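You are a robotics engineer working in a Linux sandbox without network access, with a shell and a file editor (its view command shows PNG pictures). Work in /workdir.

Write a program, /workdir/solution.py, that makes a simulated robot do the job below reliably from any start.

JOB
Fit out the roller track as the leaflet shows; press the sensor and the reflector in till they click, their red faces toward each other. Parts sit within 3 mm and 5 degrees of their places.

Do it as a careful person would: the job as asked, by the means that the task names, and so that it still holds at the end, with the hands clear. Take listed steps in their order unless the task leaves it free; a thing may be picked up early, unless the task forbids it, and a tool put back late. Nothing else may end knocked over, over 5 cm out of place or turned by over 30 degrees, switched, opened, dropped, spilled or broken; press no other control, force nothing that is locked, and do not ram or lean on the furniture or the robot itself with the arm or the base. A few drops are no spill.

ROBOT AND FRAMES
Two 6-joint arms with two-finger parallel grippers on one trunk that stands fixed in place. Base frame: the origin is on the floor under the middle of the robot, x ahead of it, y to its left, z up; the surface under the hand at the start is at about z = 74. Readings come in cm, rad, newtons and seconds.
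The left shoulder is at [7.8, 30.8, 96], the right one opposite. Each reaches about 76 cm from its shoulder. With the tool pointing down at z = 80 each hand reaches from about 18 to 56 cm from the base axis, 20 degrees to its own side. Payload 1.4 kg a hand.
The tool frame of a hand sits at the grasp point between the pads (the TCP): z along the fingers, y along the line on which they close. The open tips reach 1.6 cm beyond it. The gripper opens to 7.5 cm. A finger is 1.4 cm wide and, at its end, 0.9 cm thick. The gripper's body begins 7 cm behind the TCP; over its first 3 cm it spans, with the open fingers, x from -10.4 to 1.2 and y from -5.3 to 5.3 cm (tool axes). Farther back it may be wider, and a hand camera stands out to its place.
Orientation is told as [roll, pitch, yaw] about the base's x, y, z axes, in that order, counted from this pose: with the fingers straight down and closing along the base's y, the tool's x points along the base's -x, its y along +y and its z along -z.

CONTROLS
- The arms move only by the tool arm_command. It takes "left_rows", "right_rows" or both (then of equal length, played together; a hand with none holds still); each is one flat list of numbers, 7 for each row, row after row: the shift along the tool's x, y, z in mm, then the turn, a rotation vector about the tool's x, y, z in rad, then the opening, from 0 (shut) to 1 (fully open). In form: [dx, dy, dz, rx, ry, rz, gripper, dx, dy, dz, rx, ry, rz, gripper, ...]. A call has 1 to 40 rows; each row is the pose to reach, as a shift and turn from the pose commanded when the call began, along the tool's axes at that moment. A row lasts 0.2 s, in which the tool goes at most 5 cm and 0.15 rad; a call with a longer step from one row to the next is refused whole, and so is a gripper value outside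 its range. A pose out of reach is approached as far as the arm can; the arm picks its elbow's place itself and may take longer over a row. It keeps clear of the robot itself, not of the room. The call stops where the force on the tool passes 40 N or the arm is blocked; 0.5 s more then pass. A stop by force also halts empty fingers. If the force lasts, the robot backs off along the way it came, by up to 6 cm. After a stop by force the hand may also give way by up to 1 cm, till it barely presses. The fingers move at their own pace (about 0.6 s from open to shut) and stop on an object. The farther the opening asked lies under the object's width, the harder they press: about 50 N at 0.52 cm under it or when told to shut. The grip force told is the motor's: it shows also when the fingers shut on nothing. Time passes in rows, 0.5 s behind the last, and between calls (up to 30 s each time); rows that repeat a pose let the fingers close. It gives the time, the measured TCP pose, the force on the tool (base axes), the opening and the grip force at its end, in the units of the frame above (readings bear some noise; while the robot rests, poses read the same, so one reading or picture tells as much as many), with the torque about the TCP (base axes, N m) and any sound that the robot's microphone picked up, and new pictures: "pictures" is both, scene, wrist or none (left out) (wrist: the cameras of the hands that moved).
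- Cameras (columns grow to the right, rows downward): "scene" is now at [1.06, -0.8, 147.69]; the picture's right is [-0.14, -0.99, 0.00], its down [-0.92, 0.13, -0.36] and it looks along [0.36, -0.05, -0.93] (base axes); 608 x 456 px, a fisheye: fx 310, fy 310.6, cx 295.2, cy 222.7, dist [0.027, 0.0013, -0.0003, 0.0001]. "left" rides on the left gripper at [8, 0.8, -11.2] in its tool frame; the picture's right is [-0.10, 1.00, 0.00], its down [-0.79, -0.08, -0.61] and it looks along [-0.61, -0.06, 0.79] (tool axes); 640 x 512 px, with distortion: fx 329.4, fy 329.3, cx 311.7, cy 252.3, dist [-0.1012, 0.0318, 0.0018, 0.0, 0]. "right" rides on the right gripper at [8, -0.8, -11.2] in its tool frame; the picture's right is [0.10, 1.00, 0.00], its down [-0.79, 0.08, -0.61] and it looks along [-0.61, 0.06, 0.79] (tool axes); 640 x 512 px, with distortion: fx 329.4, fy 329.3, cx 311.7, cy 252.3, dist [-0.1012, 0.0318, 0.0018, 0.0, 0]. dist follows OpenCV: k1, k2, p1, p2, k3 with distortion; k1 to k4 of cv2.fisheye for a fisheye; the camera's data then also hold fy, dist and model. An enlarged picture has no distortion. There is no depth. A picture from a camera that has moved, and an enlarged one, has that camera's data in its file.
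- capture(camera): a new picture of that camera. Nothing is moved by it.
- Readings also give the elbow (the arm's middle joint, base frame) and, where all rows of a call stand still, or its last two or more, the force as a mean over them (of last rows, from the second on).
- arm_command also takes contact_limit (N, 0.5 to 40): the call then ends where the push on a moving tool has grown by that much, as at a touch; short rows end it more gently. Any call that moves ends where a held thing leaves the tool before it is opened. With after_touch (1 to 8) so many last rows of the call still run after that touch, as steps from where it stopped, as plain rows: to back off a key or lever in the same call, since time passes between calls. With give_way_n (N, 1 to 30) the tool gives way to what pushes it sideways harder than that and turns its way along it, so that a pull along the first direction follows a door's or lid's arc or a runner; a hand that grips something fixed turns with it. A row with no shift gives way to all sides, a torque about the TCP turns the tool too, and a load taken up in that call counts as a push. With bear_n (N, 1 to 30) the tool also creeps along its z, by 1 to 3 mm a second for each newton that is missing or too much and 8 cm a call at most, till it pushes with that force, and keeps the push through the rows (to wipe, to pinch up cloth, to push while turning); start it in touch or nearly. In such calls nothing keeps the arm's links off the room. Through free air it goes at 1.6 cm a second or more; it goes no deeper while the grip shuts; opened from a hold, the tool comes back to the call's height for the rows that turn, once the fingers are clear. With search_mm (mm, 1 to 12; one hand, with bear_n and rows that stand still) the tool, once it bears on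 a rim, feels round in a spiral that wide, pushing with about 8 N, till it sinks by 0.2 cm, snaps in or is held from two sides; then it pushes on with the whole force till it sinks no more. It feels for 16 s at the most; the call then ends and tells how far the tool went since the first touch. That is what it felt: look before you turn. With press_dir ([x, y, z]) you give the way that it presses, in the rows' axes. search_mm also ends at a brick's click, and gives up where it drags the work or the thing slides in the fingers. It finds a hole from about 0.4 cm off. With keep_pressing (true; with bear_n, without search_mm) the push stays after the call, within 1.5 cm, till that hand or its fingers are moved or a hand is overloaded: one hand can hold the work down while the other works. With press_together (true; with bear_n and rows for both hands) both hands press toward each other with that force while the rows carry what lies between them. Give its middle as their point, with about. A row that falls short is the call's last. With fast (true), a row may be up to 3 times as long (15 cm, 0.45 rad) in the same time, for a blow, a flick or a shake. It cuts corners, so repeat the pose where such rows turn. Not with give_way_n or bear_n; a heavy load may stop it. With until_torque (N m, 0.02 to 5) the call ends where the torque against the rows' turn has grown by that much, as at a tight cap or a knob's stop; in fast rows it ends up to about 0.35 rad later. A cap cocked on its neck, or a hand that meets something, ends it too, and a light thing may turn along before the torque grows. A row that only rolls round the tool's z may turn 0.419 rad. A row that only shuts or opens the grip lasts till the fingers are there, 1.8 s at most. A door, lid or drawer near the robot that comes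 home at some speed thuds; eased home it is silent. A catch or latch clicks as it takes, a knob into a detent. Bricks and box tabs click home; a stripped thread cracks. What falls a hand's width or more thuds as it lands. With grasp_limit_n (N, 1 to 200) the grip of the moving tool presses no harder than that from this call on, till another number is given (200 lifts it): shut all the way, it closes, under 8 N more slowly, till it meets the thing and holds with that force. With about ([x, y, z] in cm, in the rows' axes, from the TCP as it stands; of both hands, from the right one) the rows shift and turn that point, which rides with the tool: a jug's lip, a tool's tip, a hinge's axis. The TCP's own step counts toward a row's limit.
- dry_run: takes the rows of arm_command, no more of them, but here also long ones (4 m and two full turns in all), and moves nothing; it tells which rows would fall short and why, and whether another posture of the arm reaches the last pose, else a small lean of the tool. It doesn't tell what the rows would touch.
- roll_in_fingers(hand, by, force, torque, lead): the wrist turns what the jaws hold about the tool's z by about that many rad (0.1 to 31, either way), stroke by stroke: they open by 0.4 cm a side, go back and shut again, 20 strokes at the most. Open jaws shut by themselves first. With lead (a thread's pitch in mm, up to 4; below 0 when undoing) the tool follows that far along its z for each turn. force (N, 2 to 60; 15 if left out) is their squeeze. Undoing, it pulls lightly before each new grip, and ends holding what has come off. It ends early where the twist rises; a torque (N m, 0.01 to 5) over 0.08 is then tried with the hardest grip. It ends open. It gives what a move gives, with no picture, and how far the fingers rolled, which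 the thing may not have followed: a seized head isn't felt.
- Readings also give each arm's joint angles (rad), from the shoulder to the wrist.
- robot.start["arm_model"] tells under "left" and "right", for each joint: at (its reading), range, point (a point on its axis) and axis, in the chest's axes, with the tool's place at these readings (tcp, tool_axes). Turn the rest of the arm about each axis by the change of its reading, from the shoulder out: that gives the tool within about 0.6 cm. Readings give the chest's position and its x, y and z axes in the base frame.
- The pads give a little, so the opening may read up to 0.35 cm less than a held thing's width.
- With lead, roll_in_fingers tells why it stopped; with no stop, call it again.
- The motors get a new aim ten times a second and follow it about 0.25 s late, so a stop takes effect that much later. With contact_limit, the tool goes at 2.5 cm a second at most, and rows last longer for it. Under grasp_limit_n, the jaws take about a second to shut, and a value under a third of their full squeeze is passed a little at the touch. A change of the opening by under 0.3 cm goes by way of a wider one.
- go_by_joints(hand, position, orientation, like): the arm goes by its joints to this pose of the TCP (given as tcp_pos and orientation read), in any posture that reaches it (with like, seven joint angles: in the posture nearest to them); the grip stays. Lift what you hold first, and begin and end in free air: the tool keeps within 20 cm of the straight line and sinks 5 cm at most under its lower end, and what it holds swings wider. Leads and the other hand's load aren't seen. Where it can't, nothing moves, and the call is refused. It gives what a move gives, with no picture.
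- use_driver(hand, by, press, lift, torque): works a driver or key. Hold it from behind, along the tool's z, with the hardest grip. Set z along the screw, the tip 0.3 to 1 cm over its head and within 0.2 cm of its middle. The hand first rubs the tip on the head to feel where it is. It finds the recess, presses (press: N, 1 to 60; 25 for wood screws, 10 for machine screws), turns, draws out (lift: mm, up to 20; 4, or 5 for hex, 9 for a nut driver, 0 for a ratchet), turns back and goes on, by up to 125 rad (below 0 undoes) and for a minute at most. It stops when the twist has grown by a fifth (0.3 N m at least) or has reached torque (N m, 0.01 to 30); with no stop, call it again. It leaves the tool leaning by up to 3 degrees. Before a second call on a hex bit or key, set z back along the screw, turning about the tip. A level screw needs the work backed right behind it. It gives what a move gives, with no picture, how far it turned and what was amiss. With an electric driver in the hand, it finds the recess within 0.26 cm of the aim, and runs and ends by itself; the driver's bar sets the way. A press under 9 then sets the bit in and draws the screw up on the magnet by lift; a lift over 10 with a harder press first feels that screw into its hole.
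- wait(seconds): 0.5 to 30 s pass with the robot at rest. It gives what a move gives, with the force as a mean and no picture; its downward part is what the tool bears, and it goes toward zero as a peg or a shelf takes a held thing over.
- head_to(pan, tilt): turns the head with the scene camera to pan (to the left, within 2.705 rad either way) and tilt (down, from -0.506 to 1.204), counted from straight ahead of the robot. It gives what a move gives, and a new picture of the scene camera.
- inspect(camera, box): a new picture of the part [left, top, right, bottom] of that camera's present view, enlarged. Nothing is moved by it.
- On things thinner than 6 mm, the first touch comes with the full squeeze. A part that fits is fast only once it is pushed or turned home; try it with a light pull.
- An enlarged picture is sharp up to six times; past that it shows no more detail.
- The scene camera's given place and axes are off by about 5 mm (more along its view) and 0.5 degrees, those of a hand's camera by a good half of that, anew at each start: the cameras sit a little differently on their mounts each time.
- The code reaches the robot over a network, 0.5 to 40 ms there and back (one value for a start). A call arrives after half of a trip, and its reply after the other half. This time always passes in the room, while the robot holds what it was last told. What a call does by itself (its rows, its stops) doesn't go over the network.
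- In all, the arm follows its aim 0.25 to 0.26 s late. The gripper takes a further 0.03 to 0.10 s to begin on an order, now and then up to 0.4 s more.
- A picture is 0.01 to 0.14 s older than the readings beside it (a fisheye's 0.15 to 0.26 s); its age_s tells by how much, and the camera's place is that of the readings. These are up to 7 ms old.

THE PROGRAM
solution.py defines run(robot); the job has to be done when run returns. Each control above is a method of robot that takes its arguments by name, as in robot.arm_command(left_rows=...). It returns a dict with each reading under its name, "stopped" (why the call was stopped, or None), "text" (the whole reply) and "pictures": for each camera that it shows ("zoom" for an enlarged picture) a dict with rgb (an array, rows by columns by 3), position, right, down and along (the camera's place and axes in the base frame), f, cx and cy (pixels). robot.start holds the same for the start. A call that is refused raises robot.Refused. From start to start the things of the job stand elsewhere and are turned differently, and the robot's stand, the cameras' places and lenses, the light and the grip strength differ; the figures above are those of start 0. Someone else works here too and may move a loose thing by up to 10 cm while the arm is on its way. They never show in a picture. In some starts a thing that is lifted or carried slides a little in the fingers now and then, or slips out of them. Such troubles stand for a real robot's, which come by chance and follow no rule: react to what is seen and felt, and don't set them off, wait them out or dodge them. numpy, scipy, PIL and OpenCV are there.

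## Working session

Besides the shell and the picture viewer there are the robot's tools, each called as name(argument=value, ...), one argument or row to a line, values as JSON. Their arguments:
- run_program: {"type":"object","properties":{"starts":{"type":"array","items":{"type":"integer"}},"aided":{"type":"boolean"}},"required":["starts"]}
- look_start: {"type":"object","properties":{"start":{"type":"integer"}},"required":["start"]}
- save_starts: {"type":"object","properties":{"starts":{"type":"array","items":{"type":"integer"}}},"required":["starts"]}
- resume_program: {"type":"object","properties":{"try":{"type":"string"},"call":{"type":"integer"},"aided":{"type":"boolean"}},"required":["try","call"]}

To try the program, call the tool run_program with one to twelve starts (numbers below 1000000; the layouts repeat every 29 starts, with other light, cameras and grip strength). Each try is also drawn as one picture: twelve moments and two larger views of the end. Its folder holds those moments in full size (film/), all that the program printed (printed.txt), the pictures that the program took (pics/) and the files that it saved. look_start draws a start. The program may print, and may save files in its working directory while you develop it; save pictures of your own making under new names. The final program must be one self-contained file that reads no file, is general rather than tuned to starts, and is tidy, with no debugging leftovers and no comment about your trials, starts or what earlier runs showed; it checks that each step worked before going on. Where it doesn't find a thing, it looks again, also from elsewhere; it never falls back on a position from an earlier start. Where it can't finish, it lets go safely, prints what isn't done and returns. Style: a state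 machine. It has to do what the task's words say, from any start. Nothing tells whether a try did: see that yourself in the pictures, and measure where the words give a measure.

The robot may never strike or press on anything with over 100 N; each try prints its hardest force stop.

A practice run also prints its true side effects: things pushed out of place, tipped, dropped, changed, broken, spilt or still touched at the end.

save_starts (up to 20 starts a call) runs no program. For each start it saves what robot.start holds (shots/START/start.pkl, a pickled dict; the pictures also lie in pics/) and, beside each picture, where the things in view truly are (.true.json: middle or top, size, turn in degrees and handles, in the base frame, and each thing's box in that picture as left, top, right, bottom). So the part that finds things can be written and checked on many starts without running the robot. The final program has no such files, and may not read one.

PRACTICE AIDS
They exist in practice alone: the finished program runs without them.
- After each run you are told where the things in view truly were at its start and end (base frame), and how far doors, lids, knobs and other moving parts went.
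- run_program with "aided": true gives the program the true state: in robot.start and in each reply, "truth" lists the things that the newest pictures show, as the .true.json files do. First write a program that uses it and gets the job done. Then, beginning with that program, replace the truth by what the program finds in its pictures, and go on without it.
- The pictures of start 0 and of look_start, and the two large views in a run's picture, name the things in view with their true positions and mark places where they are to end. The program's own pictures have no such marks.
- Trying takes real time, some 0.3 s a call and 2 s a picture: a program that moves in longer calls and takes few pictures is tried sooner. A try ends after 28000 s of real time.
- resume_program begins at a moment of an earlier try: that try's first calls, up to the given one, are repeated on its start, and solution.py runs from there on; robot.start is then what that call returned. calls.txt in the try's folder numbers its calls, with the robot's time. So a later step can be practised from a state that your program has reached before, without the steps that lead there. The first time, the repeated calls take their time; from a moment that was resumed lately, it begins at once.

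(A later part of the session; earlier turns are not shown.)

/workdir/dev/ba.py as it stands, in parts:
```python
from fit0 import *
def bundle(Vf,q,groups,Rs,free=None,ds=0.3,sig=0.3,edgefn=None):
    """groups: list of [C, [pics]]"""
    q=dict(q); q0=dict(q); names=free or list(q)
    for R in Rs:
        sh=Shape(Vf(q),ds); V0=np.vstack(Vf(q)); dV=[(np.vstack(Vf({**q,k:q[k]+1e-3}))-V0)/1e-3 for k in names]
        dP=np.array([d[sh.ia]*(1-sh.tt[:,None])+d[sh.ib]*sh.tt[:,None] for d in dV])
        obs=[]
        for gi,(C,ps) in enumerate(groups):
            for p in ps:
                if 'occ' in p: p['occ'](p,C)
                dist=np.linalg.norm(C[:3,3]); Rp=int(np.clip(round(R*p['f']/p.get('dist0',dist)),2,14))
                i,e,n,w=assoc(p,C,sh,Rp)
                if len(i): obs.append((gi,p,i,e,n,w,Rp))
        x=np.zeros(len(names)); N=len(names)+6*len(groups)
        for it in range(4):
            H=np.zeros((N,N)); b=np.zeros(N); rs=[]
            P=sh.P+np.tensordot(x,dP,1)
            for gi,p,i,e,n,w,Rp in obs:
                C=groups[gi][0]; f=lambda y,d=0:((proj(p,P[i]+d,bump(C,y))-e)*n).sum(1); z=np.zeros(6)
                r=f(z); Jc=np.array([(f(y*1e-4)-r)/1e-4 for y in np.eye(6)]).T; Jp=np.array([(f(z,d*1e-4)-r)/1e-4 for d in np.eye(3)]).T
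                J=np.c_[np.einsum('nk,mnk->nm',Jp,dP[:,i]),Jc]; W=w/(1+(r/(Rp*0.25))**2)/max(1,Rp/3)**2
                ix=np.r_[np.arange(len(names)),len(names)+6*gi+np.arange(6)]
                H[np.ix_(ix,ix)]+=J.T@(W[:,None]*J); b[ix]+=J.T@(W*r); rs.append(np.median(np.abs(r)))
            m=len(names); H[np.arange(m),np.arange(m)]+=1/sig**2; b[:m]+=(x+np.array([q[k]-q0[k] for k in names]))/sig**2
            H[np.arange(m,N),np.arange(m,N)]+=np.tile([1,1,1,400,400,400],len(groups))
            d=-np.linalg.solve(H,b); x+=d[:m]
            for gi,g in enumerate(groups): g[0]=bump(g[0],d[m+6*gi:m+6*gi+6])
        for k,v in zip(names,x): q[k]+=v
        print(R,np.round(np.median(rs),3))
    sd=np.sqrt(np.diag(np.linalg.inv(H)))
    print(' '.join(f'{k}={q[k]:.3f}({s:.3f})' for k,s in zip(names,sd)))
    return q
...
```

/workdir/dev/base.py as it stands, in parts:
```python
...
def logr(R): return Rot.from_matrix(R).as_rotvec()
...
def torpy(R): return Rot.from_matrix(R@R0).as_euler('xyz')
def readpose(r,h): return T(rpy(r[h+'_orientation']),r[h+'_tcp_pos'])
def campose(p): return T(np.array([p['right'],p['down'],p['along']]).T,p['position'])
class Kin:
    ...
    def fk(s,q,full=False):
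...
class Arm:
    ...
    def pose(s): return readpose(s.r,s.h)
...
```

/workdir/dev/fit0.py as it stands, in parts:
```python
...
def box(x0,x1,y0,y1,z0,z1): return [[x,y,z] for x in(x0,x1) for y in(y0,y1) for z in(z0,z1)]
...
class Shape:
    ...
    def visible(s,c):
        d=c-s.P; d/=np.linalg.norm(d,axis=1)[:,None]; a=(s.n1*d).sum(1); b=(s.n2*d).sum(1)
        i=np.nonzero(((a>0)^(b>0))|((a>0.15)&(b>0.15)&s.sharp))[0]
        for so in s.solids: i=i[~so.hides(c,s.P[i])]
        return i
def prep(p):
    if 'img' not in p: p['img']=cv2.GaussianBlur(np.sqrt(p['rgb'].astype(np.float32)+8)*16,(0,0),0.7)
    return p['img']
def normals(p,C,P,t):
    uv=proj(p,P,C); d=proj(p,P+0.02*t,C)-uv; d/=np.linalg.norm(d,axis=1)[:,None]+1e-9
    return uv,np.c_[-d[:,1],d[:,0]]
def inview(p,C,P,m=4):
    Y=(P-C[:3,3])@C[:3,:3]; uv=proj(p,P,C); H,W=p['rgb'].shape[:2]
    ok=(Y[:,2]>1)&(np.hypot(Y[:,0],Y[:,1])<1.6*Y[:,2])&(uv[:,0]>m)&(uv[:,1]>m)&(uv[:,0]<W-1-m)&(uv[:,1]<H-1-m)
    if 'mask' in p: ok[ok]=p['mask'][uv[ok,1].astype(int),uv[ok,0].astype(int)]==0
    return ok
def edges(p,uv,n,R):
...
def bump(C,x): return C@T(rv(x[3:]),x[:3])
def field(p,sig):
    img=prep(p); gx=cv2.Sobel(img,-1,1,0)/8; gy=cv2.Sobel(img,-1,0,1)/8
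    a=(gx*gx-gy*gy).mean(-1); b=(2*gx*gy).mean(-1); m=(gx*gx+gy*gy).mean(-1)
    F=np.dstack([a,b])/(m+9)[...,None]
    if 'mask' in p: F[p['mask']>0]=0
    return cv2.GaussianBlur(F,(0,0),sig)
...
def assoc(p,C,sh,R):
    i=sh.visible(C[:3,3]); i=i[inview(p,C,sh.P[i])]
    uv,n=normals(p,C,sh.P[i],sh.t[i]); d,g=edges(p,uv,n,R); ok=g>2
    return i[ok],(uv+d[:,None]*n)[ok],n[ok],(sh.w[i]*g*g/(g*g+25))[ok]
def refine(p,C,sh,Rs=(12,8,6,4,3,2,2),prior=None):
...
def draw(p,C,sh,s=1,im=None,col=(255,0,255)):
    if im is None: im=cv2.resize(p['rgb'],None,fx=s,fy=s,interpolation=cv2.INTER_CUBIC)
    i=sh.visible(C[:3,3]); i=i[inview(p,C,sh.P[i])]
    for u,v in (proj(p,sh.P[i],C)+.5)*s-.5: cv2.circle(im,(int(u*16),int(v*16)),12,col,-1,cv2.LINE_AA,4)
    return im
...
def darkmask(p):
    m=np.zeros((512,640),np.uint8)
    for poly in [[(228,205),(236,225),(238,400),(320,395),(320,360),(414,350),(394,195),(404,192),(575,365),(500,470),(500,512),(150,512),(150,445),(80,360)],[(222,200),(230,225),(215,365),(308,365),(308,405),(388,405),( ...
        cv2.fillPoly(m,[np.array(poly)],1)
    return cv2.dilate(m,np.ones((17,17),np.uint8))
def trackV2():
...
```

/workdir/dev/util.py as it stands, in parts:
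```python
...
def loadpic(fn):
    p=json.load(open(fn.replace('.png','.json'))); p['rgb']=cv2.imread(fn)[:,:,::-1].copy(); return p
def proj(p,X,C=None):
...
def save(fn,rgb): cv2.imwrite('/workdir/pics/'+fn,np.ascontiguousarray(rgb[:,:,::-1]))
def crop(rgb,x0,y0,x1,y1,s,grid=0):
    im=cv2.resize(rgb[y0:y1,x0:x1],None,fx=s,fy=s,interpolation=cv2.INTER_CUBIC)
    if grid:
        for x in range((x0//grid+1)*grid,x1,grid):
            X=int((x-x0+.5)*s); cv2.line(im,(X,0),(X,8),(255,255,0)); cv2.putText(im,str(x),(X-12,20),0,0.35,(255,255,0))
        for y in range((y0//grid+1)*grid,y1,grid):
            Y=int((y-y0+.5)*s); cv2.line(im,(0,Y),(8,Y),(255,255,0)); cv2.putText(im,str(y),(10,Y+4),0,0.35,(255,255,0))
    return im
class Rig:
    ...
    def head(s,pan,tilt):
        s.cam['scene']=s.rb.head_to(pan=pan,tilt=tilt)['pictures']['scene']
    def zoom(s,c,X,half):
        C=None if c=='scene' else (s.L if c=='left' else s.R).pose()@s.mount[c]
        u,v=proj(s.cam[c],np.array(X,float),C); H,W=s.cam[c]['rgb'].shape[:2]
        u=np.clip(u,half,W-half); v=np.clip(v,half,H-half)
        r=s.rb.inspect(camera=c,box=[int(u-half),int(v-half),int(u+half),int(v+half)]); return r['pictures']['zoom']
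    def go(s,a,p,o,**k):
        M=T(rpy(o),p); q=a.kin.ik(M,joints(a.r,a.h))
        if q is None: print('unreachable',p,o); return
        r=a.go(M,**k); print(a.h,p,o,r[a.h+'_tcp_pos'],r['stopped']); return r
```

```bash
cd /workdir; cat >> dev/fit0.py <<'EOF'
def quality(p,C,sh):
    i=sh.visible(C[:3,3]); i=i[inview(p,C,sh.P[i])]
    uv,n=normals(p,C,sh.P[i],sh.t[i]); d,g=edges(p,uv,n,3); w=sh.w[i]
    return (w*np.exp(-.5*(d/.6)**2)*g*g/(g*g+36)).sum()/(w.sum()+50)
def multi(p,C,sh,amax=8,da=0.8,K=8):
    i=sh.visible(C[:3,3]); i=i[inview(p,C,sh.P[i])&(sh.w[i]>.9)]; i=i[::max(1,len(i)//400)]
    P=sh.P[i]; uv,n=normals(p,C,P,sh.t[i]); o=np.c_[n[:,0]**2-n[:,1]**2,2*n[:,0]*n[:,1]]
    F=field(p,p['f']*np.radians(da)*0.6); cand=[]
    g=np.radians(np.arange(-amax,amax+.01,da))
    for rz in g[::2]:
      for rx in g:
        Cs=[bump(C,np.r_[0,0,0,rx,ry,rz]) for ry in g]; Q=np.array([proj(p,P,c) for c in Cs]).astype(np.float32)
        s=(cv2.remap(F,Q[...,0],Q[...,1],cv2.INTER_LINEAR)*o).sum((1,2))
        cand+=[(a,np.array([rx,ry,rz/2]),c) for a,ry,c in zip(s,g,Cs)]
    cand.sort(key=lambda t:-t[0]); top=[]
    for c in cand:
        if all(np.linalg.norm(c[1]-t[1])>np.radians(1.7) for t in top): top.append(c)
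        if len(top)==K: break
    res=[refine(p,t[2],sh,(14,10,8,6,4,3,3,2,2,2)) for t in top]; qs=[quality(p,r[0],sh) for r in res]
    return res[int(np.argmax(qs))]+(np.round(qs,2),)
EOF
cat > /tmp/a.py <<'EOF'
import sys; sys.path.insert(0,'/workdir/dev')
from fit0 import *
sh=Shape(trackV2()); st=pickle.load(open('shots/3/start.pkl','rb'))
W=T(None,[35,-1.1,74]); out=[o for o in pickle.load(open('dev/cal3.pkl','rb')) if o[0]=='right']
for h in ['left']:
  kin=Kin(st,h); mount=inv(readpose(st,h))@campose(st['pictures'][h]); D=None
  for fn in sorted(glob.glob(f'runs/007_start3/pics/0*_{h}.png'))[1:]:
    p=loadpic(fn); p['hand']=h; p['mask']=darkmask(p)
    C0=inv(W)@campose(p); C,e,n,qs=multi(p,C0,sh)
    q=kin.ik(campose(p)@inv(mount),kin.at)
    E=inv(C0@inv(mount))@C@inv(mount)
    print(fn[-13:-9],E[:3,3],np.degrees(logr(E[:3,:3])),round(e,2),n,qs); out.append((h,q,W@C,e,n))
pickle.dump(out,open('dev/cal3.pkl','wb'))
EOF
time python3 /tmp/a.py
cat > /tmp/b.py <<'EOF'
import sys; sys.path.insert(0,'/workdir/dev')
from fit0 import *
from scipy.optimize import least_squares
st=pickle.load(open('shots/3/start.pkl','rb')); out=pickle.load(open('dev/cal3.pkl','rb'))
for h in ['left','right']:
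    kin=Kin(st,h); mount=inv(readpose(st,h))@campose(st['pictures'][h]); D=[o for o in out if o[0]==h and o[3]<0.4]
    def grav(q):
        M,J,P,A=kin.fk(q,True); pts=[(P[1]+P[2])/2,(P[2]+P[3])/2,P[4],M[:3,3]-M[:3,2]*10-M[:3,0]*4.4]; ms=[1.5,1.0,.7,.9]; first=[1,2,4,5]
        return np.array([sum(np.cross(p-P[j],[0,0,-m*.098])@A[j] for p,m,f in zip(pts,ms,first) if f>=j) for j in range(6)])
    G=[grav(o[1]) for o in D]
    for name,sg in [('offs',[.05]*6+[.3]*3+[.005]*3+[.3,.3,.1,.001,.001,.003]+[1e-6]*6),('offs+grav',[.05]*6+[.3]*3+[.005]*3+[.3,.3,.1,.001,.001,.003]+[.005]*6)]:
        def res(x,raw=False):
            r=[]
            for o,g in zip(D,G):
                M=T(rv(x[15:18]),x[12:15])@kin.fk(o[1]+x[:6]+x[18:24]*g); Mt=o[2]@inv(bump(mount,x[6:12]))
                r.append(np.r_[Mt[:3,3]-M[:3,3],np.degrees(logr(Mt[:3,:3]@M[:3,:3].T))])
            return np.array(r) if raw else np.r_[np.ravel(r)/0.15,x/sg]
        x=least_squares(res,np.zeros(24)).x; r=res(x,True)
        print(h,name,len(D),'rms',r.std(0),'\n  off',np.degrees(x[:6]),'mount',x[6:9],np.degrees(x[9:12]),'base',x[12:15],np.degrees(x[15:18]),'g',x[18:]*57.3)
    print(np.c_[r,np.sign(np.diff([D[0][1]]+[o[1] for o in D],axis=0))].round(2))
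EOF
python3 /tmp/b.py
```

```text
/002 [1.186 1.741 0.303] [-10.964   4.222  -0.953] 0.35 288 [0.17 0.16 0.18 0.15 0.15 0.17 0.21 0.17]
/003 [0.993 1.339 0.717] [2.335 4.347 2.217] 0.29 688 [0.51 0.26 0.51 0.51 0.36 0.15 0.14 0.19]
/005 [-1.642  1.469  0.331] [-4.09   3.093  0.687] 0.26 1011 [0.6  0.19 0.22 0.13 0.6  0.11 0.19 0.12]
/006 [-0.354  2.15   0.49 ] [-1.121  4.838  1.716] 0.28 622 [0.56 0.17 0.18 0.2  0.1  0.15 0.19 0.21]
/008 [-0.227  1.132  0.162] [0.686 4.628 0.941] 0.3 919 [0.58 0.4  0.28 0.58 0.31 0.32 0.58 0.28]
/009 [-1.894  1.251  0.563] [-5.547  2.12   2.477] 0.62 539 [0.24 0.22 0.13 0.26 0.13 0.3  0.15 0.09]
/010 [ 0.526  1.196 -0.138] [2.169 3.664 0.875] 0.19 602 [0.61 0.61 0.61 0.61 0.38 0.27 0.55 0.38]
/012 [1.248 2.081 0.761] [0.655 5.235 1.979] 0.29 681 [0.53 0.53 0.53 0.53 0.21 0.54 0.18 0.24]
/013 [-1.341  1.186 -0.429] [-6.783 -3.325  1.472] 0.68 452 [0.14 0.17 0.15 0.15 0.13 0.14 0.08 0.14]
/015 [-1.24   0.291  0.841] [-4.528  2.311  1.043] 0.3 446 [0.49 0.57 0.46 0.26 0.26 0.15 0.19 0.23]
/016 [-0.997 -0.109  0.336] [-4.96   0.337  1.256] 0.32 339 [0.54 0.54 0.54 0.26 0.38 0.32 0.48 0.54]
/017 [-1.916  0.786  0.497] [-4.528  1.921  1.356] 0.23 761 [0.58 0.58 0.33 0.14 0.2  0.12 0.22 0.15]
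/019 [-1.845  0.793  0.827] [-4.117  1.889  2.642] 0.24 395 [0.22 0.22 0.23 0.51 0.22 0.37 0.22 0.15]
/020 [-0.976 -0.18  -0.38 ] [-3.843  2.568  0.836] 0.23 315 [0.53 0.53 0.54 0.34 0.34 0.53 0.54 0.53]
/021 [0.203 1.418 0.639] [0.953 4.709 1.799] 0.26 871 [0.59 0.52 0.28 0.59 0.25 0.31 0.19 0.26]
/023 [-1.246  0.194  0.438] [-4.217  1.934  1.941] 0.13 273 [0.33 0.33 0.6  0.29 0.31 0.32 0.21 0.32]
/024 [ 0.711  1.196 -0.479] [ 2.401  3.401 -0.032] 0.28 823 [0.55 0.42 0.35 0.55 0.27 0.25 0.2  0.2 ]
/026 [0.287 2.088 0.586] [-0.636  5.074  1.491] 0.27 898 [0.57 0.56 0.38 0.21 0.39 0.18 0.13 0.33]
/027 [-1.235  1.724  0.309] [-3.635  3.58   1.113] 0.29 788 [0.38 0.57 0.34 0.13 0.2  0.12 0.1  0.17]
/028 [-1.284  1.027  0.015] [-3.238  3.651  0.784] 0.27 834 [0.35 0.28 0.57 0.22 0.36 0.22 0.23 0.18]
/030 [-1.392  0.296  0.246] [-4.422  2.091  1.783] 0.39 311 [0.44 0.44 0.42 0.15 0.46 0.18 0.44 0.25]
/031 [-1.905  1.121  0.326] [-6.598 -0.775  1.676] 0.59 641 [0.28 0.21 0.22 0.17 0.18 0.2  0.22 0.19]
left offs 19 rms [0.624 0.406 0.121 0.472 1.538 0.183] 
  off [ 0.921  0.42  -0.753  4.846 -1.488  0.166] mount [ 0.238 -0.206  0.583] [0.142 0.769 0.57 ] base [2.353 1.326 0.003] [ 0.15   0.074 -0.36 ] g [ 0.  0.  0.  0. -0. -0.]
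left offs+grav 19 rms [0.588 0.423 0.154 0.417 1.418 0.177] 
  off [ 0.79  -0.432  0.265  5.093 -1.325  0.021] mount [ 0.231 -0.43   0.892] [0.156 0.688 0.51 ] base [2.175 1.056 0.021] [ 0.066  0.148 -0.339] g [ 0.     0.066 -0.32   2.154 -0.694 -0.   ]
[[-2.08 -1.69  0.48 -0.66  5.59  0.4   0.    0.    0.    0.    0.    0.  ]
 [-0.4   0.11 -0.01  0.84  0.59  0.33  1.   -1.   -1.    1.    1.   -1.  ]
 [ 0.62  0.3  -0.04 -0.22 -1.21 -0.02 -1.   -1.    1.   -1.   -1.    1.  ]
 [ 0.35  0.08  0.09 -0.11  0.03  0.06  1.    1.   -1.    1.    1.   -1.  ]
 [-0.15 -0.03 -0.12 -0.24 -0.09 -0.24 -1.   -1.    1.    1.   -1.   -1.  ]
 [-0.31  0.06  0.03  0.22  0.48 -0.19  1.    1.   -1.    1.   -1.   -1.  ]
 [ 0.27  0.1  -0.1   0.25 -0.34  0.    1.    1.   -1.   -1.    1.    1.  ]
 [ 0.18  0.19 -0.23 -0.09 -1.07 -0.07 -1.   -1.    1.   -1.   -1.    1.  ]
 [ 0.14 -0.02 -0.01  1.21 -0.87 -0.12 -1.    1.   -1.    1.    1.    1.  ]
 [ 0.71  0.28  0.03 -0.02 -0.76  0.01  1.    1.   -1.    1.    1.   -1.  ]
 [ 0.24 -0.02 -0.06  0.24  0.21 -0.06  1.   -1.    1.    1.    1.   -1.  ]
 [ 0.1   0.34  0.08 -0.5  -0.26 -0.09 -1.    1.    1.   -1.   -1.   -1.  ]
 [-0.4  -0.11 -0.24 -0.02  0.33  0.15  1.   -1.    1.   -1.    1.   -1.  ]
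 [ 0.07  0.15  0.02 -0.21 -0.66 -0.36 -1.    1.   -1.   -1.   -1.    1.  ]
 [-0.08  0.32  0.16  0.33  0.26  0.04  1.    1.   -1.    1.   -1.   -1.  ]
 [ 0.16 -0.   -0.16  0.03 -0.41  0.02  1.   -1.   -1.   -1.    1.    1.  ]
 [ 0.63  0.17  0.07 -0.07 -1.04 -0.19 -1.    1.   -1.    1.   -1.    1.  ]
 [ 0.41  0.17  0.01 -0.11 -0.57 -0.14 -1.   -1.    1.    1.   -1.   -1.  ]
 [ 0.1  -0.13  0.04  0.24  0.02  0.06 -1.   -1.    1.   -1.    1.    1.  ]]
right offs 22 rms [0.097 0.105 0.051 0.28  0.218 0.149] 
  off [-0.303  0.321  0.054  0.976  0.441  1.515] mount [0.003 0.223 0.304] [-0.166 -0.196 -0.136] base [ 0.853 -0.07  -0.094] [-0.081 -0.136  0.143] g [-0.  0.  0.  0.  0. -0.]
right offs+grav 22 rms [0.066 0.088 0.071 0.233 0.119 0.152] 
  off [-0.287 -0.7   -0.469  1.043  0.54   1.537] mount [0.    0.113 0.447] [-0.167 -0.162 -0.109] base [ 0.856  0.077 -0.059] [-0.02  -0.098  0.149] g [ 0.     0.083  0.093  0.701  0.178 -0.   ]
[[ 0.03  0.14 -0.05  0.13 -0.06  0.1   0.    0.    0.    0.    0.    0.  ]
 [ 0.11 -0.01  0.02 -0.06  0.3  -0.08  1.    1.   -1.   -1.    1.    1.  ]
 [ 0.02 -0.16  0.07 -0.28 -0.19 -0.1   1.    1.   -1.    1.   -1.    1.  ]
 [ 0.03  0.09 -0.07  0.13 -0.05  0.16 -1.   -1.    1.   -1.    1.   -1.  ]
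 [-0.08  0.05 -0.05 -0.12 -0.24  0.01  1.    1.   -1.    1.    1.   -1.  ]
 [-0.01  0.09  0.13 -0.12 -0.18  0.05 -1.    1.   -1.    1.    1.    1.  ]
 [-0.04 -0.07 -0.06 -0.03 -0.09 -0.21  1.   -1.    1.   -1.    1.   -1.  ]
 [ 0.04 -0.14 -0.11 -0.27  0.15 -0.07  1.   -1.    1.   -1.   -1.    1.  ]
 [-0.1   0.07  0.07 -0.06  0.04  0.23 -1.    1.   -1.    1.   -1.    1.  ]
 [-0.15 -0.06 -0.06 -0.35 -0.07  0.06  1.    1.   -1.    1.    1.    1.  ]
 [-0.09  0.04  0.04 -0.24 -0.18  0.05 -1.    1.   -1.   -1.   -1.   -1.  ]
 [-0.02 -0.06 -0.08 -0.3  -0.03  0.12 -1.   -1.    1.   -1.   -1.   -1.  ]
 [ 0.04  0.1  -0.05  0.22 -0.09  0.08 -1.   -1.   -1.    1.    1.    1.  ]
 [ 0.07  0.14 -0.11  0.46 -0.01  0.17 -1.   -1.    1.   -1.   -1.    1.  ]
 [ 0.06 -0.05  0.1   0.36 -0.02 -0.17  1.    1.   -1.    1.   -1.    1.  ]
 [ 0.06 -0.06  0.    0.35 -0.11 -0.25  1.   -1.   -1.    1.    1.   -1.  ]
 [ 0.11 -0.05  0.02 -0.07  0.07 -0.29  1.    1.    1.   -1.   -1.   -1.  ]
 [ 0.06 -0.11  0.08 -0.15 -0.01 -0.13  1.    1.   -1.    1.   -1.    1.  ]
 [ 0.03 -0.09  0.01  0.09 -0.15 -0.15  1.   -1.    1.   -1.    1.    1.  ]
 [ 0.04  0.02  0.01 -0.16 -0.08  0.04 -1.    1.    1.   -1.   -1.   -1.  ]
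 [ 0.02  0.05  0.06 -0.03  0.07  0.06 -1.    1.   -1.   -1.    1.   -1.  ]
 [-0.03  0.07 -0.1   0.36 -0.05  0.28 -1.   -1.    1.    1.    1.    1.  ]]
real	1m34.968s
user	1m34.886s
sys	0m0.212s
```

```bash
cd /workdir
cat > solution.py <<'EOF'
import sys; sys.path.insert(0,'/workdir/dev')
from util import *
def run(robot):
    g=Rig(robot); L,R=g.L,g.R; rng=np.random.default_rng(0)
    try:
        g.head(0.3,0.9); H=np.array(g.cam['scene']['position'])
        def jgo(a,M,q):
            a.r=g.rb.go_by_joints(hand=a.h,position=[float(x) for x in M[:3,3]],orientation=[float(x) for x in torpy(M[:3,:3])],like=[float(x) for x in np.insert(q,2,0)]); a.cmd=M
        for axis,sg in [(1,1),(1,-1),(0,1),(0,-1)]:
            best=None
            for it in range(30000):
                q=rng.uniform([-.3,-.5,.8,-1.3,.2,-1.9],[1,.8,2.6,1.3,2.9,1.9]); M=L.kin.fk(q); p=M[:3,3]
                if not(25<p[0]<45 and -5<p[1]<35 and 97<p[2]<120) or (M@[-10,0,-8,1])[2]<92 or (M@[8,0,-11,1])[2]<92: continue
                d=H-(M@[-3,0,-4,1])[:3]; d/=np.linalg.norm(d); s=sg*d@M[:3,axis]
                if best is None or s>best[0]: best=(s,M,q)
            print(axis,sg,best[0],best[2])
            try: jgo(L,best[1],best[2])
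            except robot.Refused as e: print(e); continue
            for w in ([1,0.3,0] if axis==0 else [1]):
                L.go(L.cmd,g=w,hold=4,pictures='wrist'); g.zoom('scene',(L.pose()@[-2,0,-7,1])[:3],85)
    finally: g.rb.save()
EOF
```

```text
(no output)
```

run_program(
  starts=[1],
  aided=true,
)

```text
start 1: the program ran to its end; ended at 69 s after 19 calls; force stops 0; side effects: none; picture: runs/008_start1/film.png
truly, at the start (base frame, cm): steel roller middle [45.3, 7.3, 75.9], turned -160.0 degrees; steel roller middle [60.6, 34.5, 75.5], turned -110.0 degrees; brake roller middle [40.1, 55.9, 75.1], turned 97.0 degrees; steel roller middle [47.1, 34.2, 75.7], turned -28.0 degrees; steel roller middle [69.6, 45.1, 75.1], turned 122.0 degrees; brake roller middle [32.2, 12.3, 75.1], turned -7.0 degrees; steel roller middle [55.0, 42.1, 75.7], turned 89.0 degrees; side guide middle [45.8, -16.5, 74.9], turned 0.0 degrees; side guide middle [51.4, -21.6, 74.9], turned 0.0 degrees; end stop middle [54.7, -29.8, 77.6], turned -90.0 degrees; light sensor middle [50.6, -12.1, 76.1], turned -94.0 degrees; reflector middle [43.7, -6.1, 77.2], turned 30.0 degrees; blanking block middle [28.5, -55.0, 75.7], turned -90.0 degrees; solenoid valve middle [18.5, -55.0, 76.3], turned -90.0 degrees; solenoid valve middle [38.5, -59.0, 76.3], turned -90.0 degrees; solenoid valve middle [28.5, -63.0, 76.3], turned -90.0 degrees
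truly, at the end (base frame, cm): steel roller middle [45.3, 7.3, 75.9], turned -160.0 degrees; steel roller middle [60.6, 34.5, 75.5], turned -110.0 degrees; brake roller middle [40.1, 55.9, 75.1], turned 97.0 degrees; steel roller middle [47.1, 34.2, 75.7], turned -28.0 degrees; brake roller middle [32.2, 12.3, 75.1], turned -7.0 degrees; steel roller middle [55.0, 42.1, 75.7], turned 89.0 degrees; side guide middle [45.8, -16.5, 74.9], turned 0.0 degrees; side guide middle [51.4, -21.6, 74.9], turned 0.0 degrees; end stop middle [54.7, -29.8, 77.6], turned -90.0 degrees; light sensor middle [50.6, -12.1, 76.1], turned -94.0 degrees; reflector middle [43.7, -6.1, 77.2], turned 30.0 degrees; blanking block middle [28.5, -55.0, 75.7], turned -90.0 degrees; solenoid valve middle [18.5, -55.0, 76.3], turned -90.0 degrees; solenoid valve middle [38.5, -59.0, 76.3], turned -90.0 degrees; solenoid valve middle [28.5, -63.0, 76.3], turned -90.0 degrees; solenoid valve middle [18.5, -63.0, 76.3], turned -90.0 degrees
1 1 0.9587735940380878 [ 0.882 -0.413  2.556 -0.672  1.073 -1.76 ]
it found no way there; nothing moved
1 -1 0.9999187868480249 [ 0.141  0.205  2.317 -0.959  0.424  0.841]
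0 1 0.9991911815745818 [-0.265  0.187  1.726  0.795  0.21   1.12 ]
0 -1 0.9996636436105119 [ 0.497  0.021  1.711  0.3    0.329 -1.198]
```

```bash
cd /workdir; cat > /tmp/a.py <<'EOF'
import sys; sys.path.insert(0,'/workdir/dev')
from fit0 import *
log=pickle.load(open('runs/008_start1/log.pkl','rb')); ims=[]; 
for k,(n,a,r) in enumerate(log):
    if n=='inspect':
        p=r['pictures']['zoom']; M=readpose(r,'left'); im=(255*(p['rgb']/255.)**0.6).astype(np.uint8)
        C=inv(M)@campose(p); ax=np.argmax(np.abs(C[:2,3])); print(k,C[:3,3],r['left_width'])
        # rectify on tool plane
        s=24; a_=np.arange(-13,12,1/s); z=np.arange(-20,3,1/s)
        if ax==1: X=np.stack(np.broadcast_arrays(a_[None],np.sign(C[1,3])*3.8,z[:,None]),-1)
        else: X=np.stack(np.broadcast_arrays(0,a_[None],z[:,None]),-1)
        uv=proj(p,X,C).astype(np.float32); o=cv2.remap(im,uv[...,0],uv[...,1],cv2.INTER_CUBIC)
        for v in range(-12,12,2): cv2.line(o,((v+13)*s,0),((v+13)*s,600),(255,255,0) if v==0 else (0,160,160),1); cv2.putText(o,str(v),((v+13)*s+2,12),0,.4,(255,0,0))
        for v in range(-20,3,2): cv2.line(o,(0,(v+20)*s),(600,(v+20)*s),(255,255,0) if v==0 else (0,160,160),1); cv2.putText(o,str(v),(2,(v+20)*s-2),0,.4,(255,0,0))
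        ims.append(o)
save('a.png',np.vstack([np.hstack([ims[0],ims[1],ims[3]]),np.hstack([ims[4],ims[5],ims[6]])]))
EOF
python3 /tmp/a.py
```

```text
Traceback (most recent call last):
  File "/tmp/a.py", line 6, in <module>
    p=r['pictures']['zoom']; M=readpose(r,'left'); im=(255*(p['rgb']/255.)**0.6).astype(np.uint8)
                               ~~~~~~~~^^^^^^^^^^
  File "/workdir/dev/base.py", line 14, in readpose
    def readpose(r,h): return T(rpy(r[h+'_orientation']),r[h+'_tcp_pos'])
                                    ~^^^^^^^^^^^^^^^^^^
KeyError: 'left_orientation'
```

View /workdir/pics/a.png

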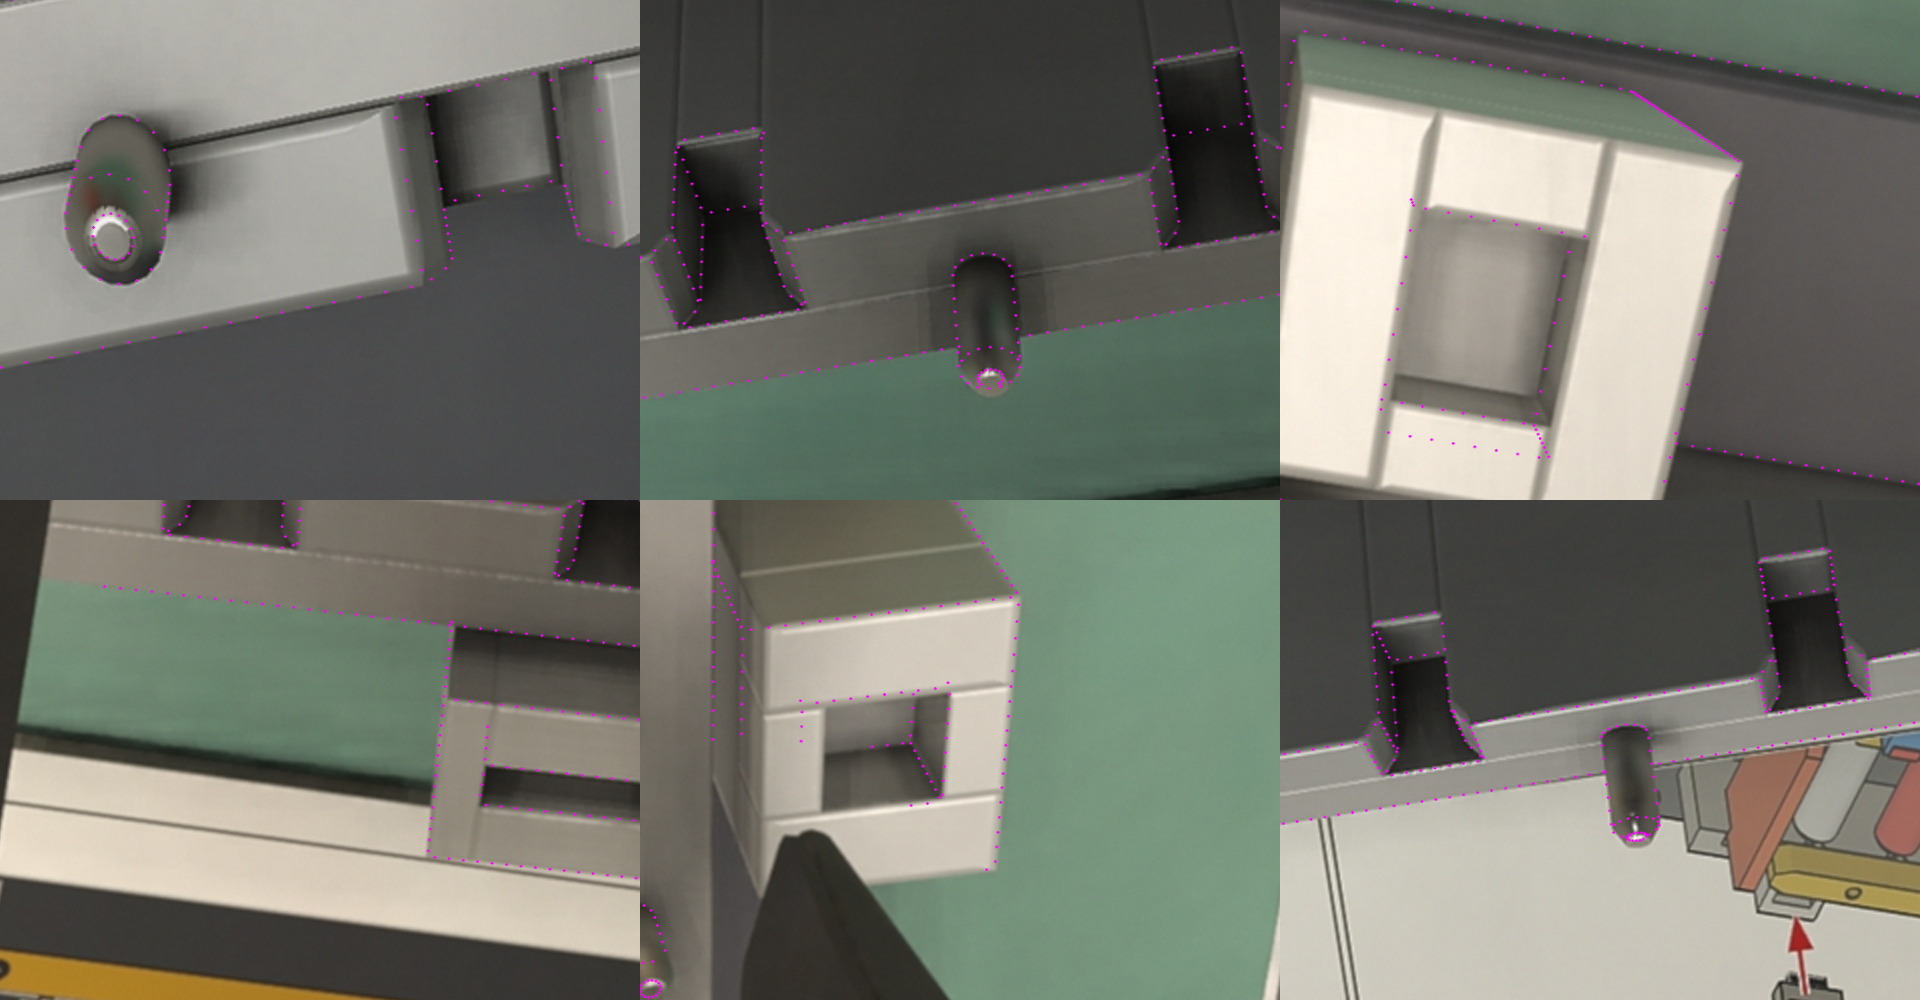

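```bash
cd /workdir; sed -i "s/p=r\['pictures'\]\['zoom'\]; M=readpose(r,'left')/p=r['pictures']['zoom']; r=log[k-1][2]; M=readpose(r,'left')/" /tmp/a.py; python3 /tmp/a.py
```

```text
4 [ -3.518 -60.668  -4.911] 7.5
7 [58.112 -1.927 -2.437] 7.5
9 [58.114 -1.597 -2.361] 2.29
11 [58.061 -1.956 -2.403] 0.02
14 [-47.951  -1.118  -3.155] 7.49
16 [-48.012  -1.085  -3.322] 2.29
18 [-47.957  -0.783  -3.326] 0.03
```

View /workdir/pics/a.png

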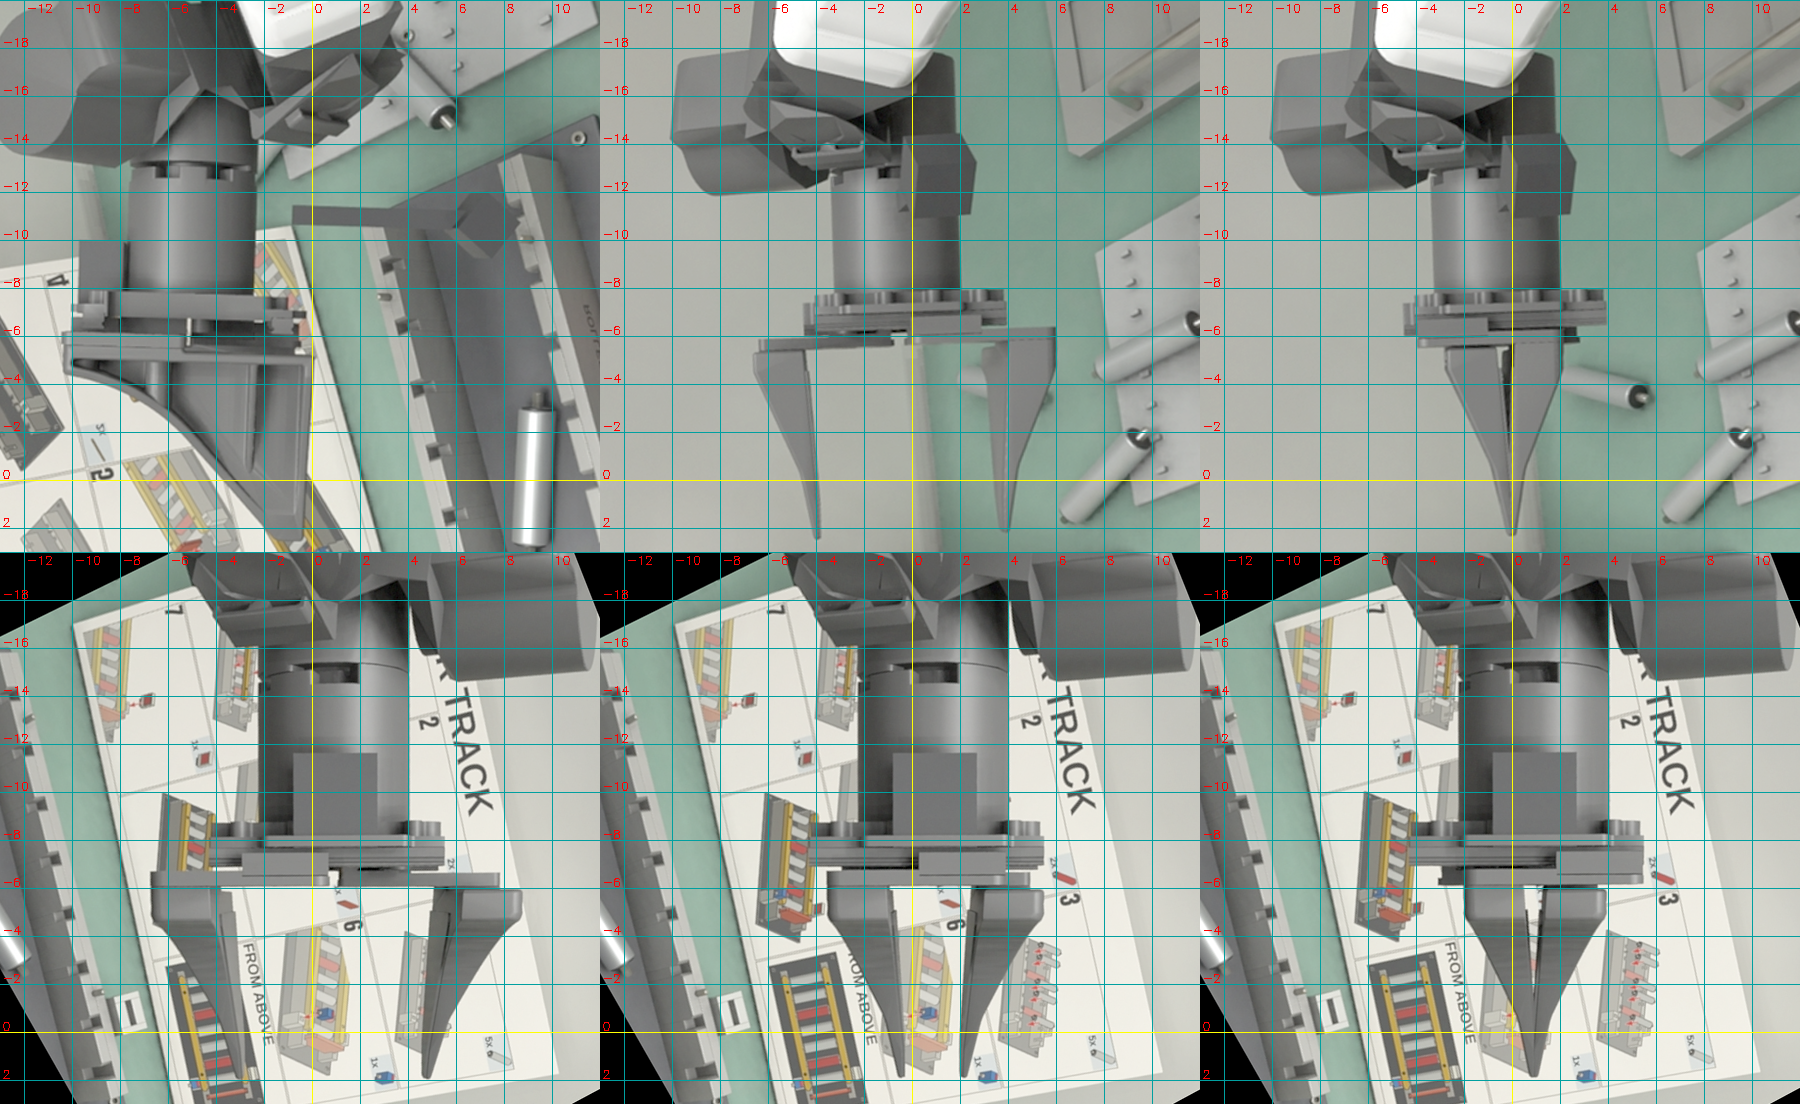

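```bash
cd /workdir
cat > /tmp/a.py <<'EOF'
import sys; sys.path.insert(0,'/workdir/dev')
from fit0 import *
log=pickle.load(open('runs/008_start1/log.pkl','rb')); ims=[]; 
for k in [6,8,10]:
    r=log[k][2]; p=r['pictures']['left']; im=(255*(p['rgb']/255.)**0.55).astype(np.uint8); print(r['left_width'],inv(readpose(r,'left'))@campose(p))
    ims.append(crop(im,60,170,600,420,2,20) if k==6 else crop(im,180,170,450,420,2,20))
save('a.png',np.vstack([ims[0],np.hstack(ims[1:])]))
EOF
python3 /tmp/a.py
```

```text
7.5 [[ -0.098  -0.786  -0.611   8.01 ]
 [  0.995  -0.078  -0.059   0.839]
 [ -0.001  -0.614   0.789 -11.228]
 [  0.      0.      0.      1.   ]]
2.29 [[ -0.098  -0.785  -0.612   8.011]
 [  0.995  -0.077  -0.06    0.872]
 [ -0.     -0.615   0.789 -11.188]
 [  0.      0.      0.      1.   ]]
0.02 [[ -0.097  -0.786  -0.611   7.998]
 [  0.995  -0.078  -0.058   0.816]
 [ -0.002  -0.614   0.79  -11.202]
 [  0.      0.      0.      1.   ]]
```

View /workdir/pics/a.png

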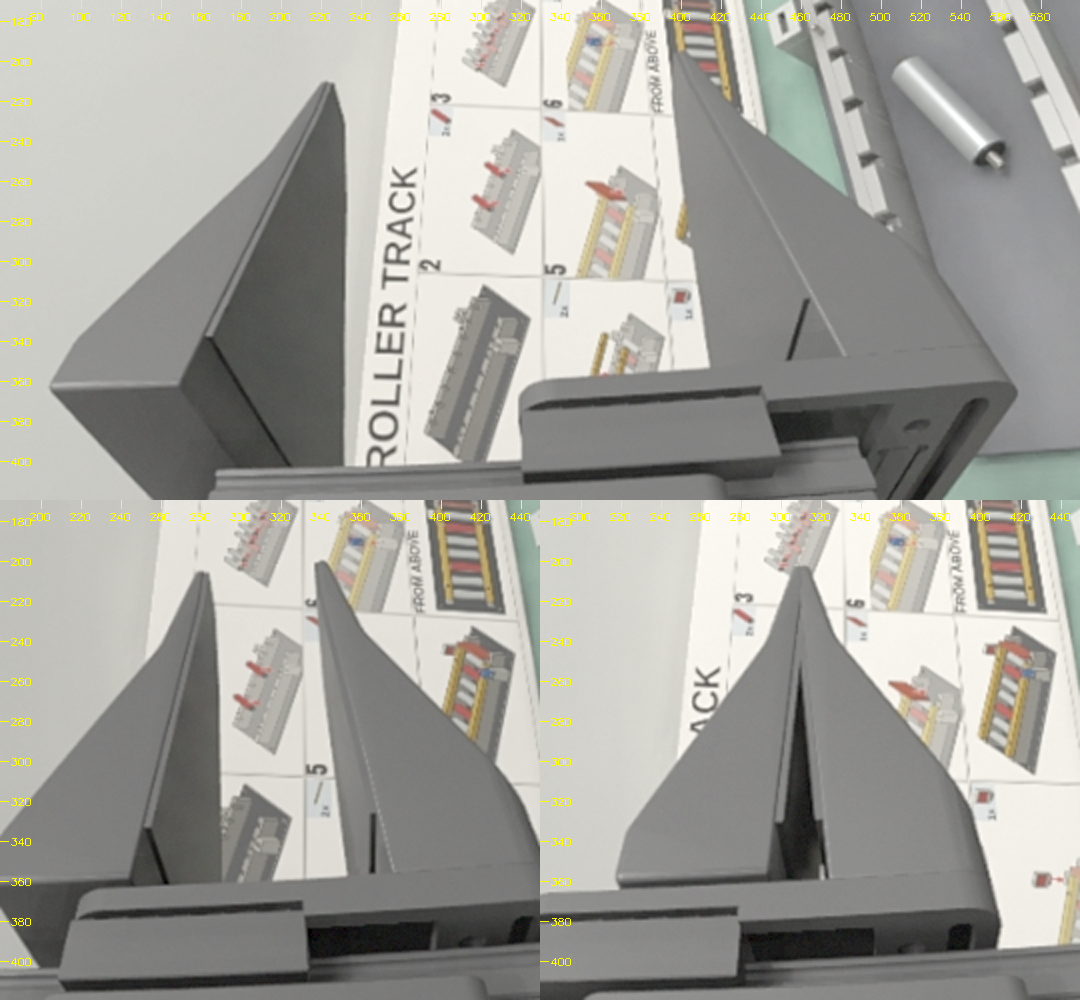

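```bash
cd /workdir; python3 - <<'EOF'
import re
s=open('dev/ba.py').read()
s=s.replace("i,e,n,w=assoc(p,C,sh,Rp)","i,e,n,w=assoc(p,p.get('pre',np.eye(4))@C,sh,Rp)")
s=s.replace("proj(p,P[i]+d,bump(C,y))","proj(p,P[i]+d,p.get('pre',np.eye(4))@bump(C,y))")
s=s.replace("sig=0.3,edgefn=None","sig=0.3,prior=None,sil=False")
s=s.replace("sh=Shape(Vf(q),ds);","sh=Shape(Vf(q),ds); sh.sharp&=not sil;")
s=s.replace("            d=-np.linalg.solve(H,b)","""            if prior is not None:
                for gi,g in enumerate(groups):
                    D=inv(g[2])@g[0]; ix=m+6*gi+np.arange(6); H[ix,ix]+=1/prior**2; b[ix]+=np.r_[D[:3,3],logr(D[:3,:3])]/prior**2
            d=-np.linalg.solve(H,b)""")
s=s.replace("for gi,(C,ps) in enumerate(groups)","for gi,(C,ps,*_) in enumerate(groups)")
open('dev/ba.py','w').write(s)
EOF
cat > /tmp/a.py <<'EOF'
import sys; sys.path.insert(0,'/workdir/dev')
from ba import *
FP=dict(xf0=.25,xb0=-.3,t0=.2,z1=-.2,xf1=.5,xb1=-1.6,i1=0.,t1=.6,xf2=.75,xb2=-5.3,i2=.3,t2=1.9,ib2=.3)
def fV(q):
    g=type('o',(),q)
    a=box(g.xb0,g.xf0,0,g.t0,1.6,1.6)[::2]; b=box(g.xb1,g.xf1,g.i1,g.t1,g.z1,g.z1)[::2]; c=[[g.xf2,g.i2,-4],[g.xf2,g.t2,-4],[g.xb2,g.ib2,-4],[g.xb2,g.t2,-4]]
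    return [a+b,b+c]
def two(p,w):
    out=[]
    for s in(1,-1):
        z=dict(p); z['pre']=T(None,[0,-w/2,0])@np.diag([1,s,1,1.]); z['dist0']=14; m=np.zeros((512,640),np.uint8); m[318:]=1; z['mask']=m; out.append(z)
    return out
groups=[]
for s in range(15):
    st=pickle.load(open(f'shots/{s}/start.pkl','rb'))
    for h in['left','right']:
        p=st['pictures'][h]; prep(p); C=inv(readpose(st,h))@campose(p); ps=two(p,7.5)
        if s==1 and h=='left':
            log=pickle.load(open('runs/008_start1/log.pkl','rb'))
            for k in[6,8,10,13,15,17]: ps+=two(log[k][2]['pictures']['left'],log[k][2]['left_width'])
        groups.append([C,ps,C])
# coarse translation search
sh=Shape(fV(FP),0.3); sh.sharp[:]=False
for g in groups:
    C,ps,_=g; F=field(ps[0],2.5); best=(-9,)
    S=[]
    for p in ps[:2]:
        c=p['pre']@C; i=sh.visible(c[:3,3]); i=i[inview(p,c,sh.P[i])]; uv,n=normals(p,c,sh.P[i],sh.t[i]); S.append((p,sh.P[i],np.c_[n[:,0]**2-n[:,1]**2,2*n[:,0]*n[:,1]]))
    gr=np.arange(-.7,.71,.1)
    for x in gr:
      for y in gr:
        for z in gr[1::3]:
          c=bump(C,np.r_[x,y,z,0,0,0]); s=0
          for p,P,o in S:
            Q=proj(p,P,p['pre']@c).astype(np.float32)[None]; s+=(cv2.remap(F,Q[...,0],Q[...,1],1)*o).sum()
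          if s>best[0]: best=(s,c)
    g[0]=best[1]
q=bundle(fV,FP,groups,[.3,.25,.2,.2,.15,.15,.1,.1,.1,.1],prior=np.array([.2]*3+[.004]*3)*3,sil=True)
E=np.array([np.r_[g[0][:3,3]-g[2][:3,3],np.degrees(logr(g[0][:3,:3]@g[2][:3,:3].T))] for g in groups]); print(E.mean(0),E.std(0)); print(E[[2,3,6,7]])
sh=Shape(fV(q),0.15); sh.sharp[:]=False; ims=[]
for gi,k in[(0,0),(1,0),(2,4),(9,0)]:
    C,ps,_=groups[gi]; im=draw(ps[k],ps[k]['pre']@C,sh,2); im=draw(ps[k+1],ps[k+1]['pre']@C,sh,2,im); ims.append(im[340:680,220:1040])
save('a.png',np.vstack([np.hstack(ims[:2]),np.hstack(ims[2:])]))
EOF
time python3 /tmp/a.py
```

```text
0.3 0.332
0.25 0.217
0.2 0.158
0.2 0.136
0.15 0.128
0.15 0.121
0.1 0.11
0.1 0.117
0.1 0.12
0.1 0.116
xf0=0.741(0.079) xb0=-0.460(0.081) t0=0.269(0.008) z1=-1.022(0.041) xf1=0.722(0.081) xb1=-2.568(0.098) i1=0.032(0.012) t1=0.750(0.016) xf2=0.765(0.079) xb2=-5.361(0.282) i2=0.300(0.300) t2=1.944(0.018) ib2=0.355(0.070)
[ 0.061 -0.02   0.042 -0.036 -0.001 -0.062] [0.281 0.156 0.249 0.153 0.177 0.107]
[[-0.253 -0.06   0.124  0.157 -0.297 -0.019]
 [ 0.052 -0.219 -0.14   0.027 -0.145 -0.149]
 [-0.355 -0.119  0.304  0.013  0.145 -0.058]
 [-0.31  -0.067  0.314  0.181 -0.232 -0.258]]
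real	0m16.042s
user	0m15.422s
sys	0m0.904s
```

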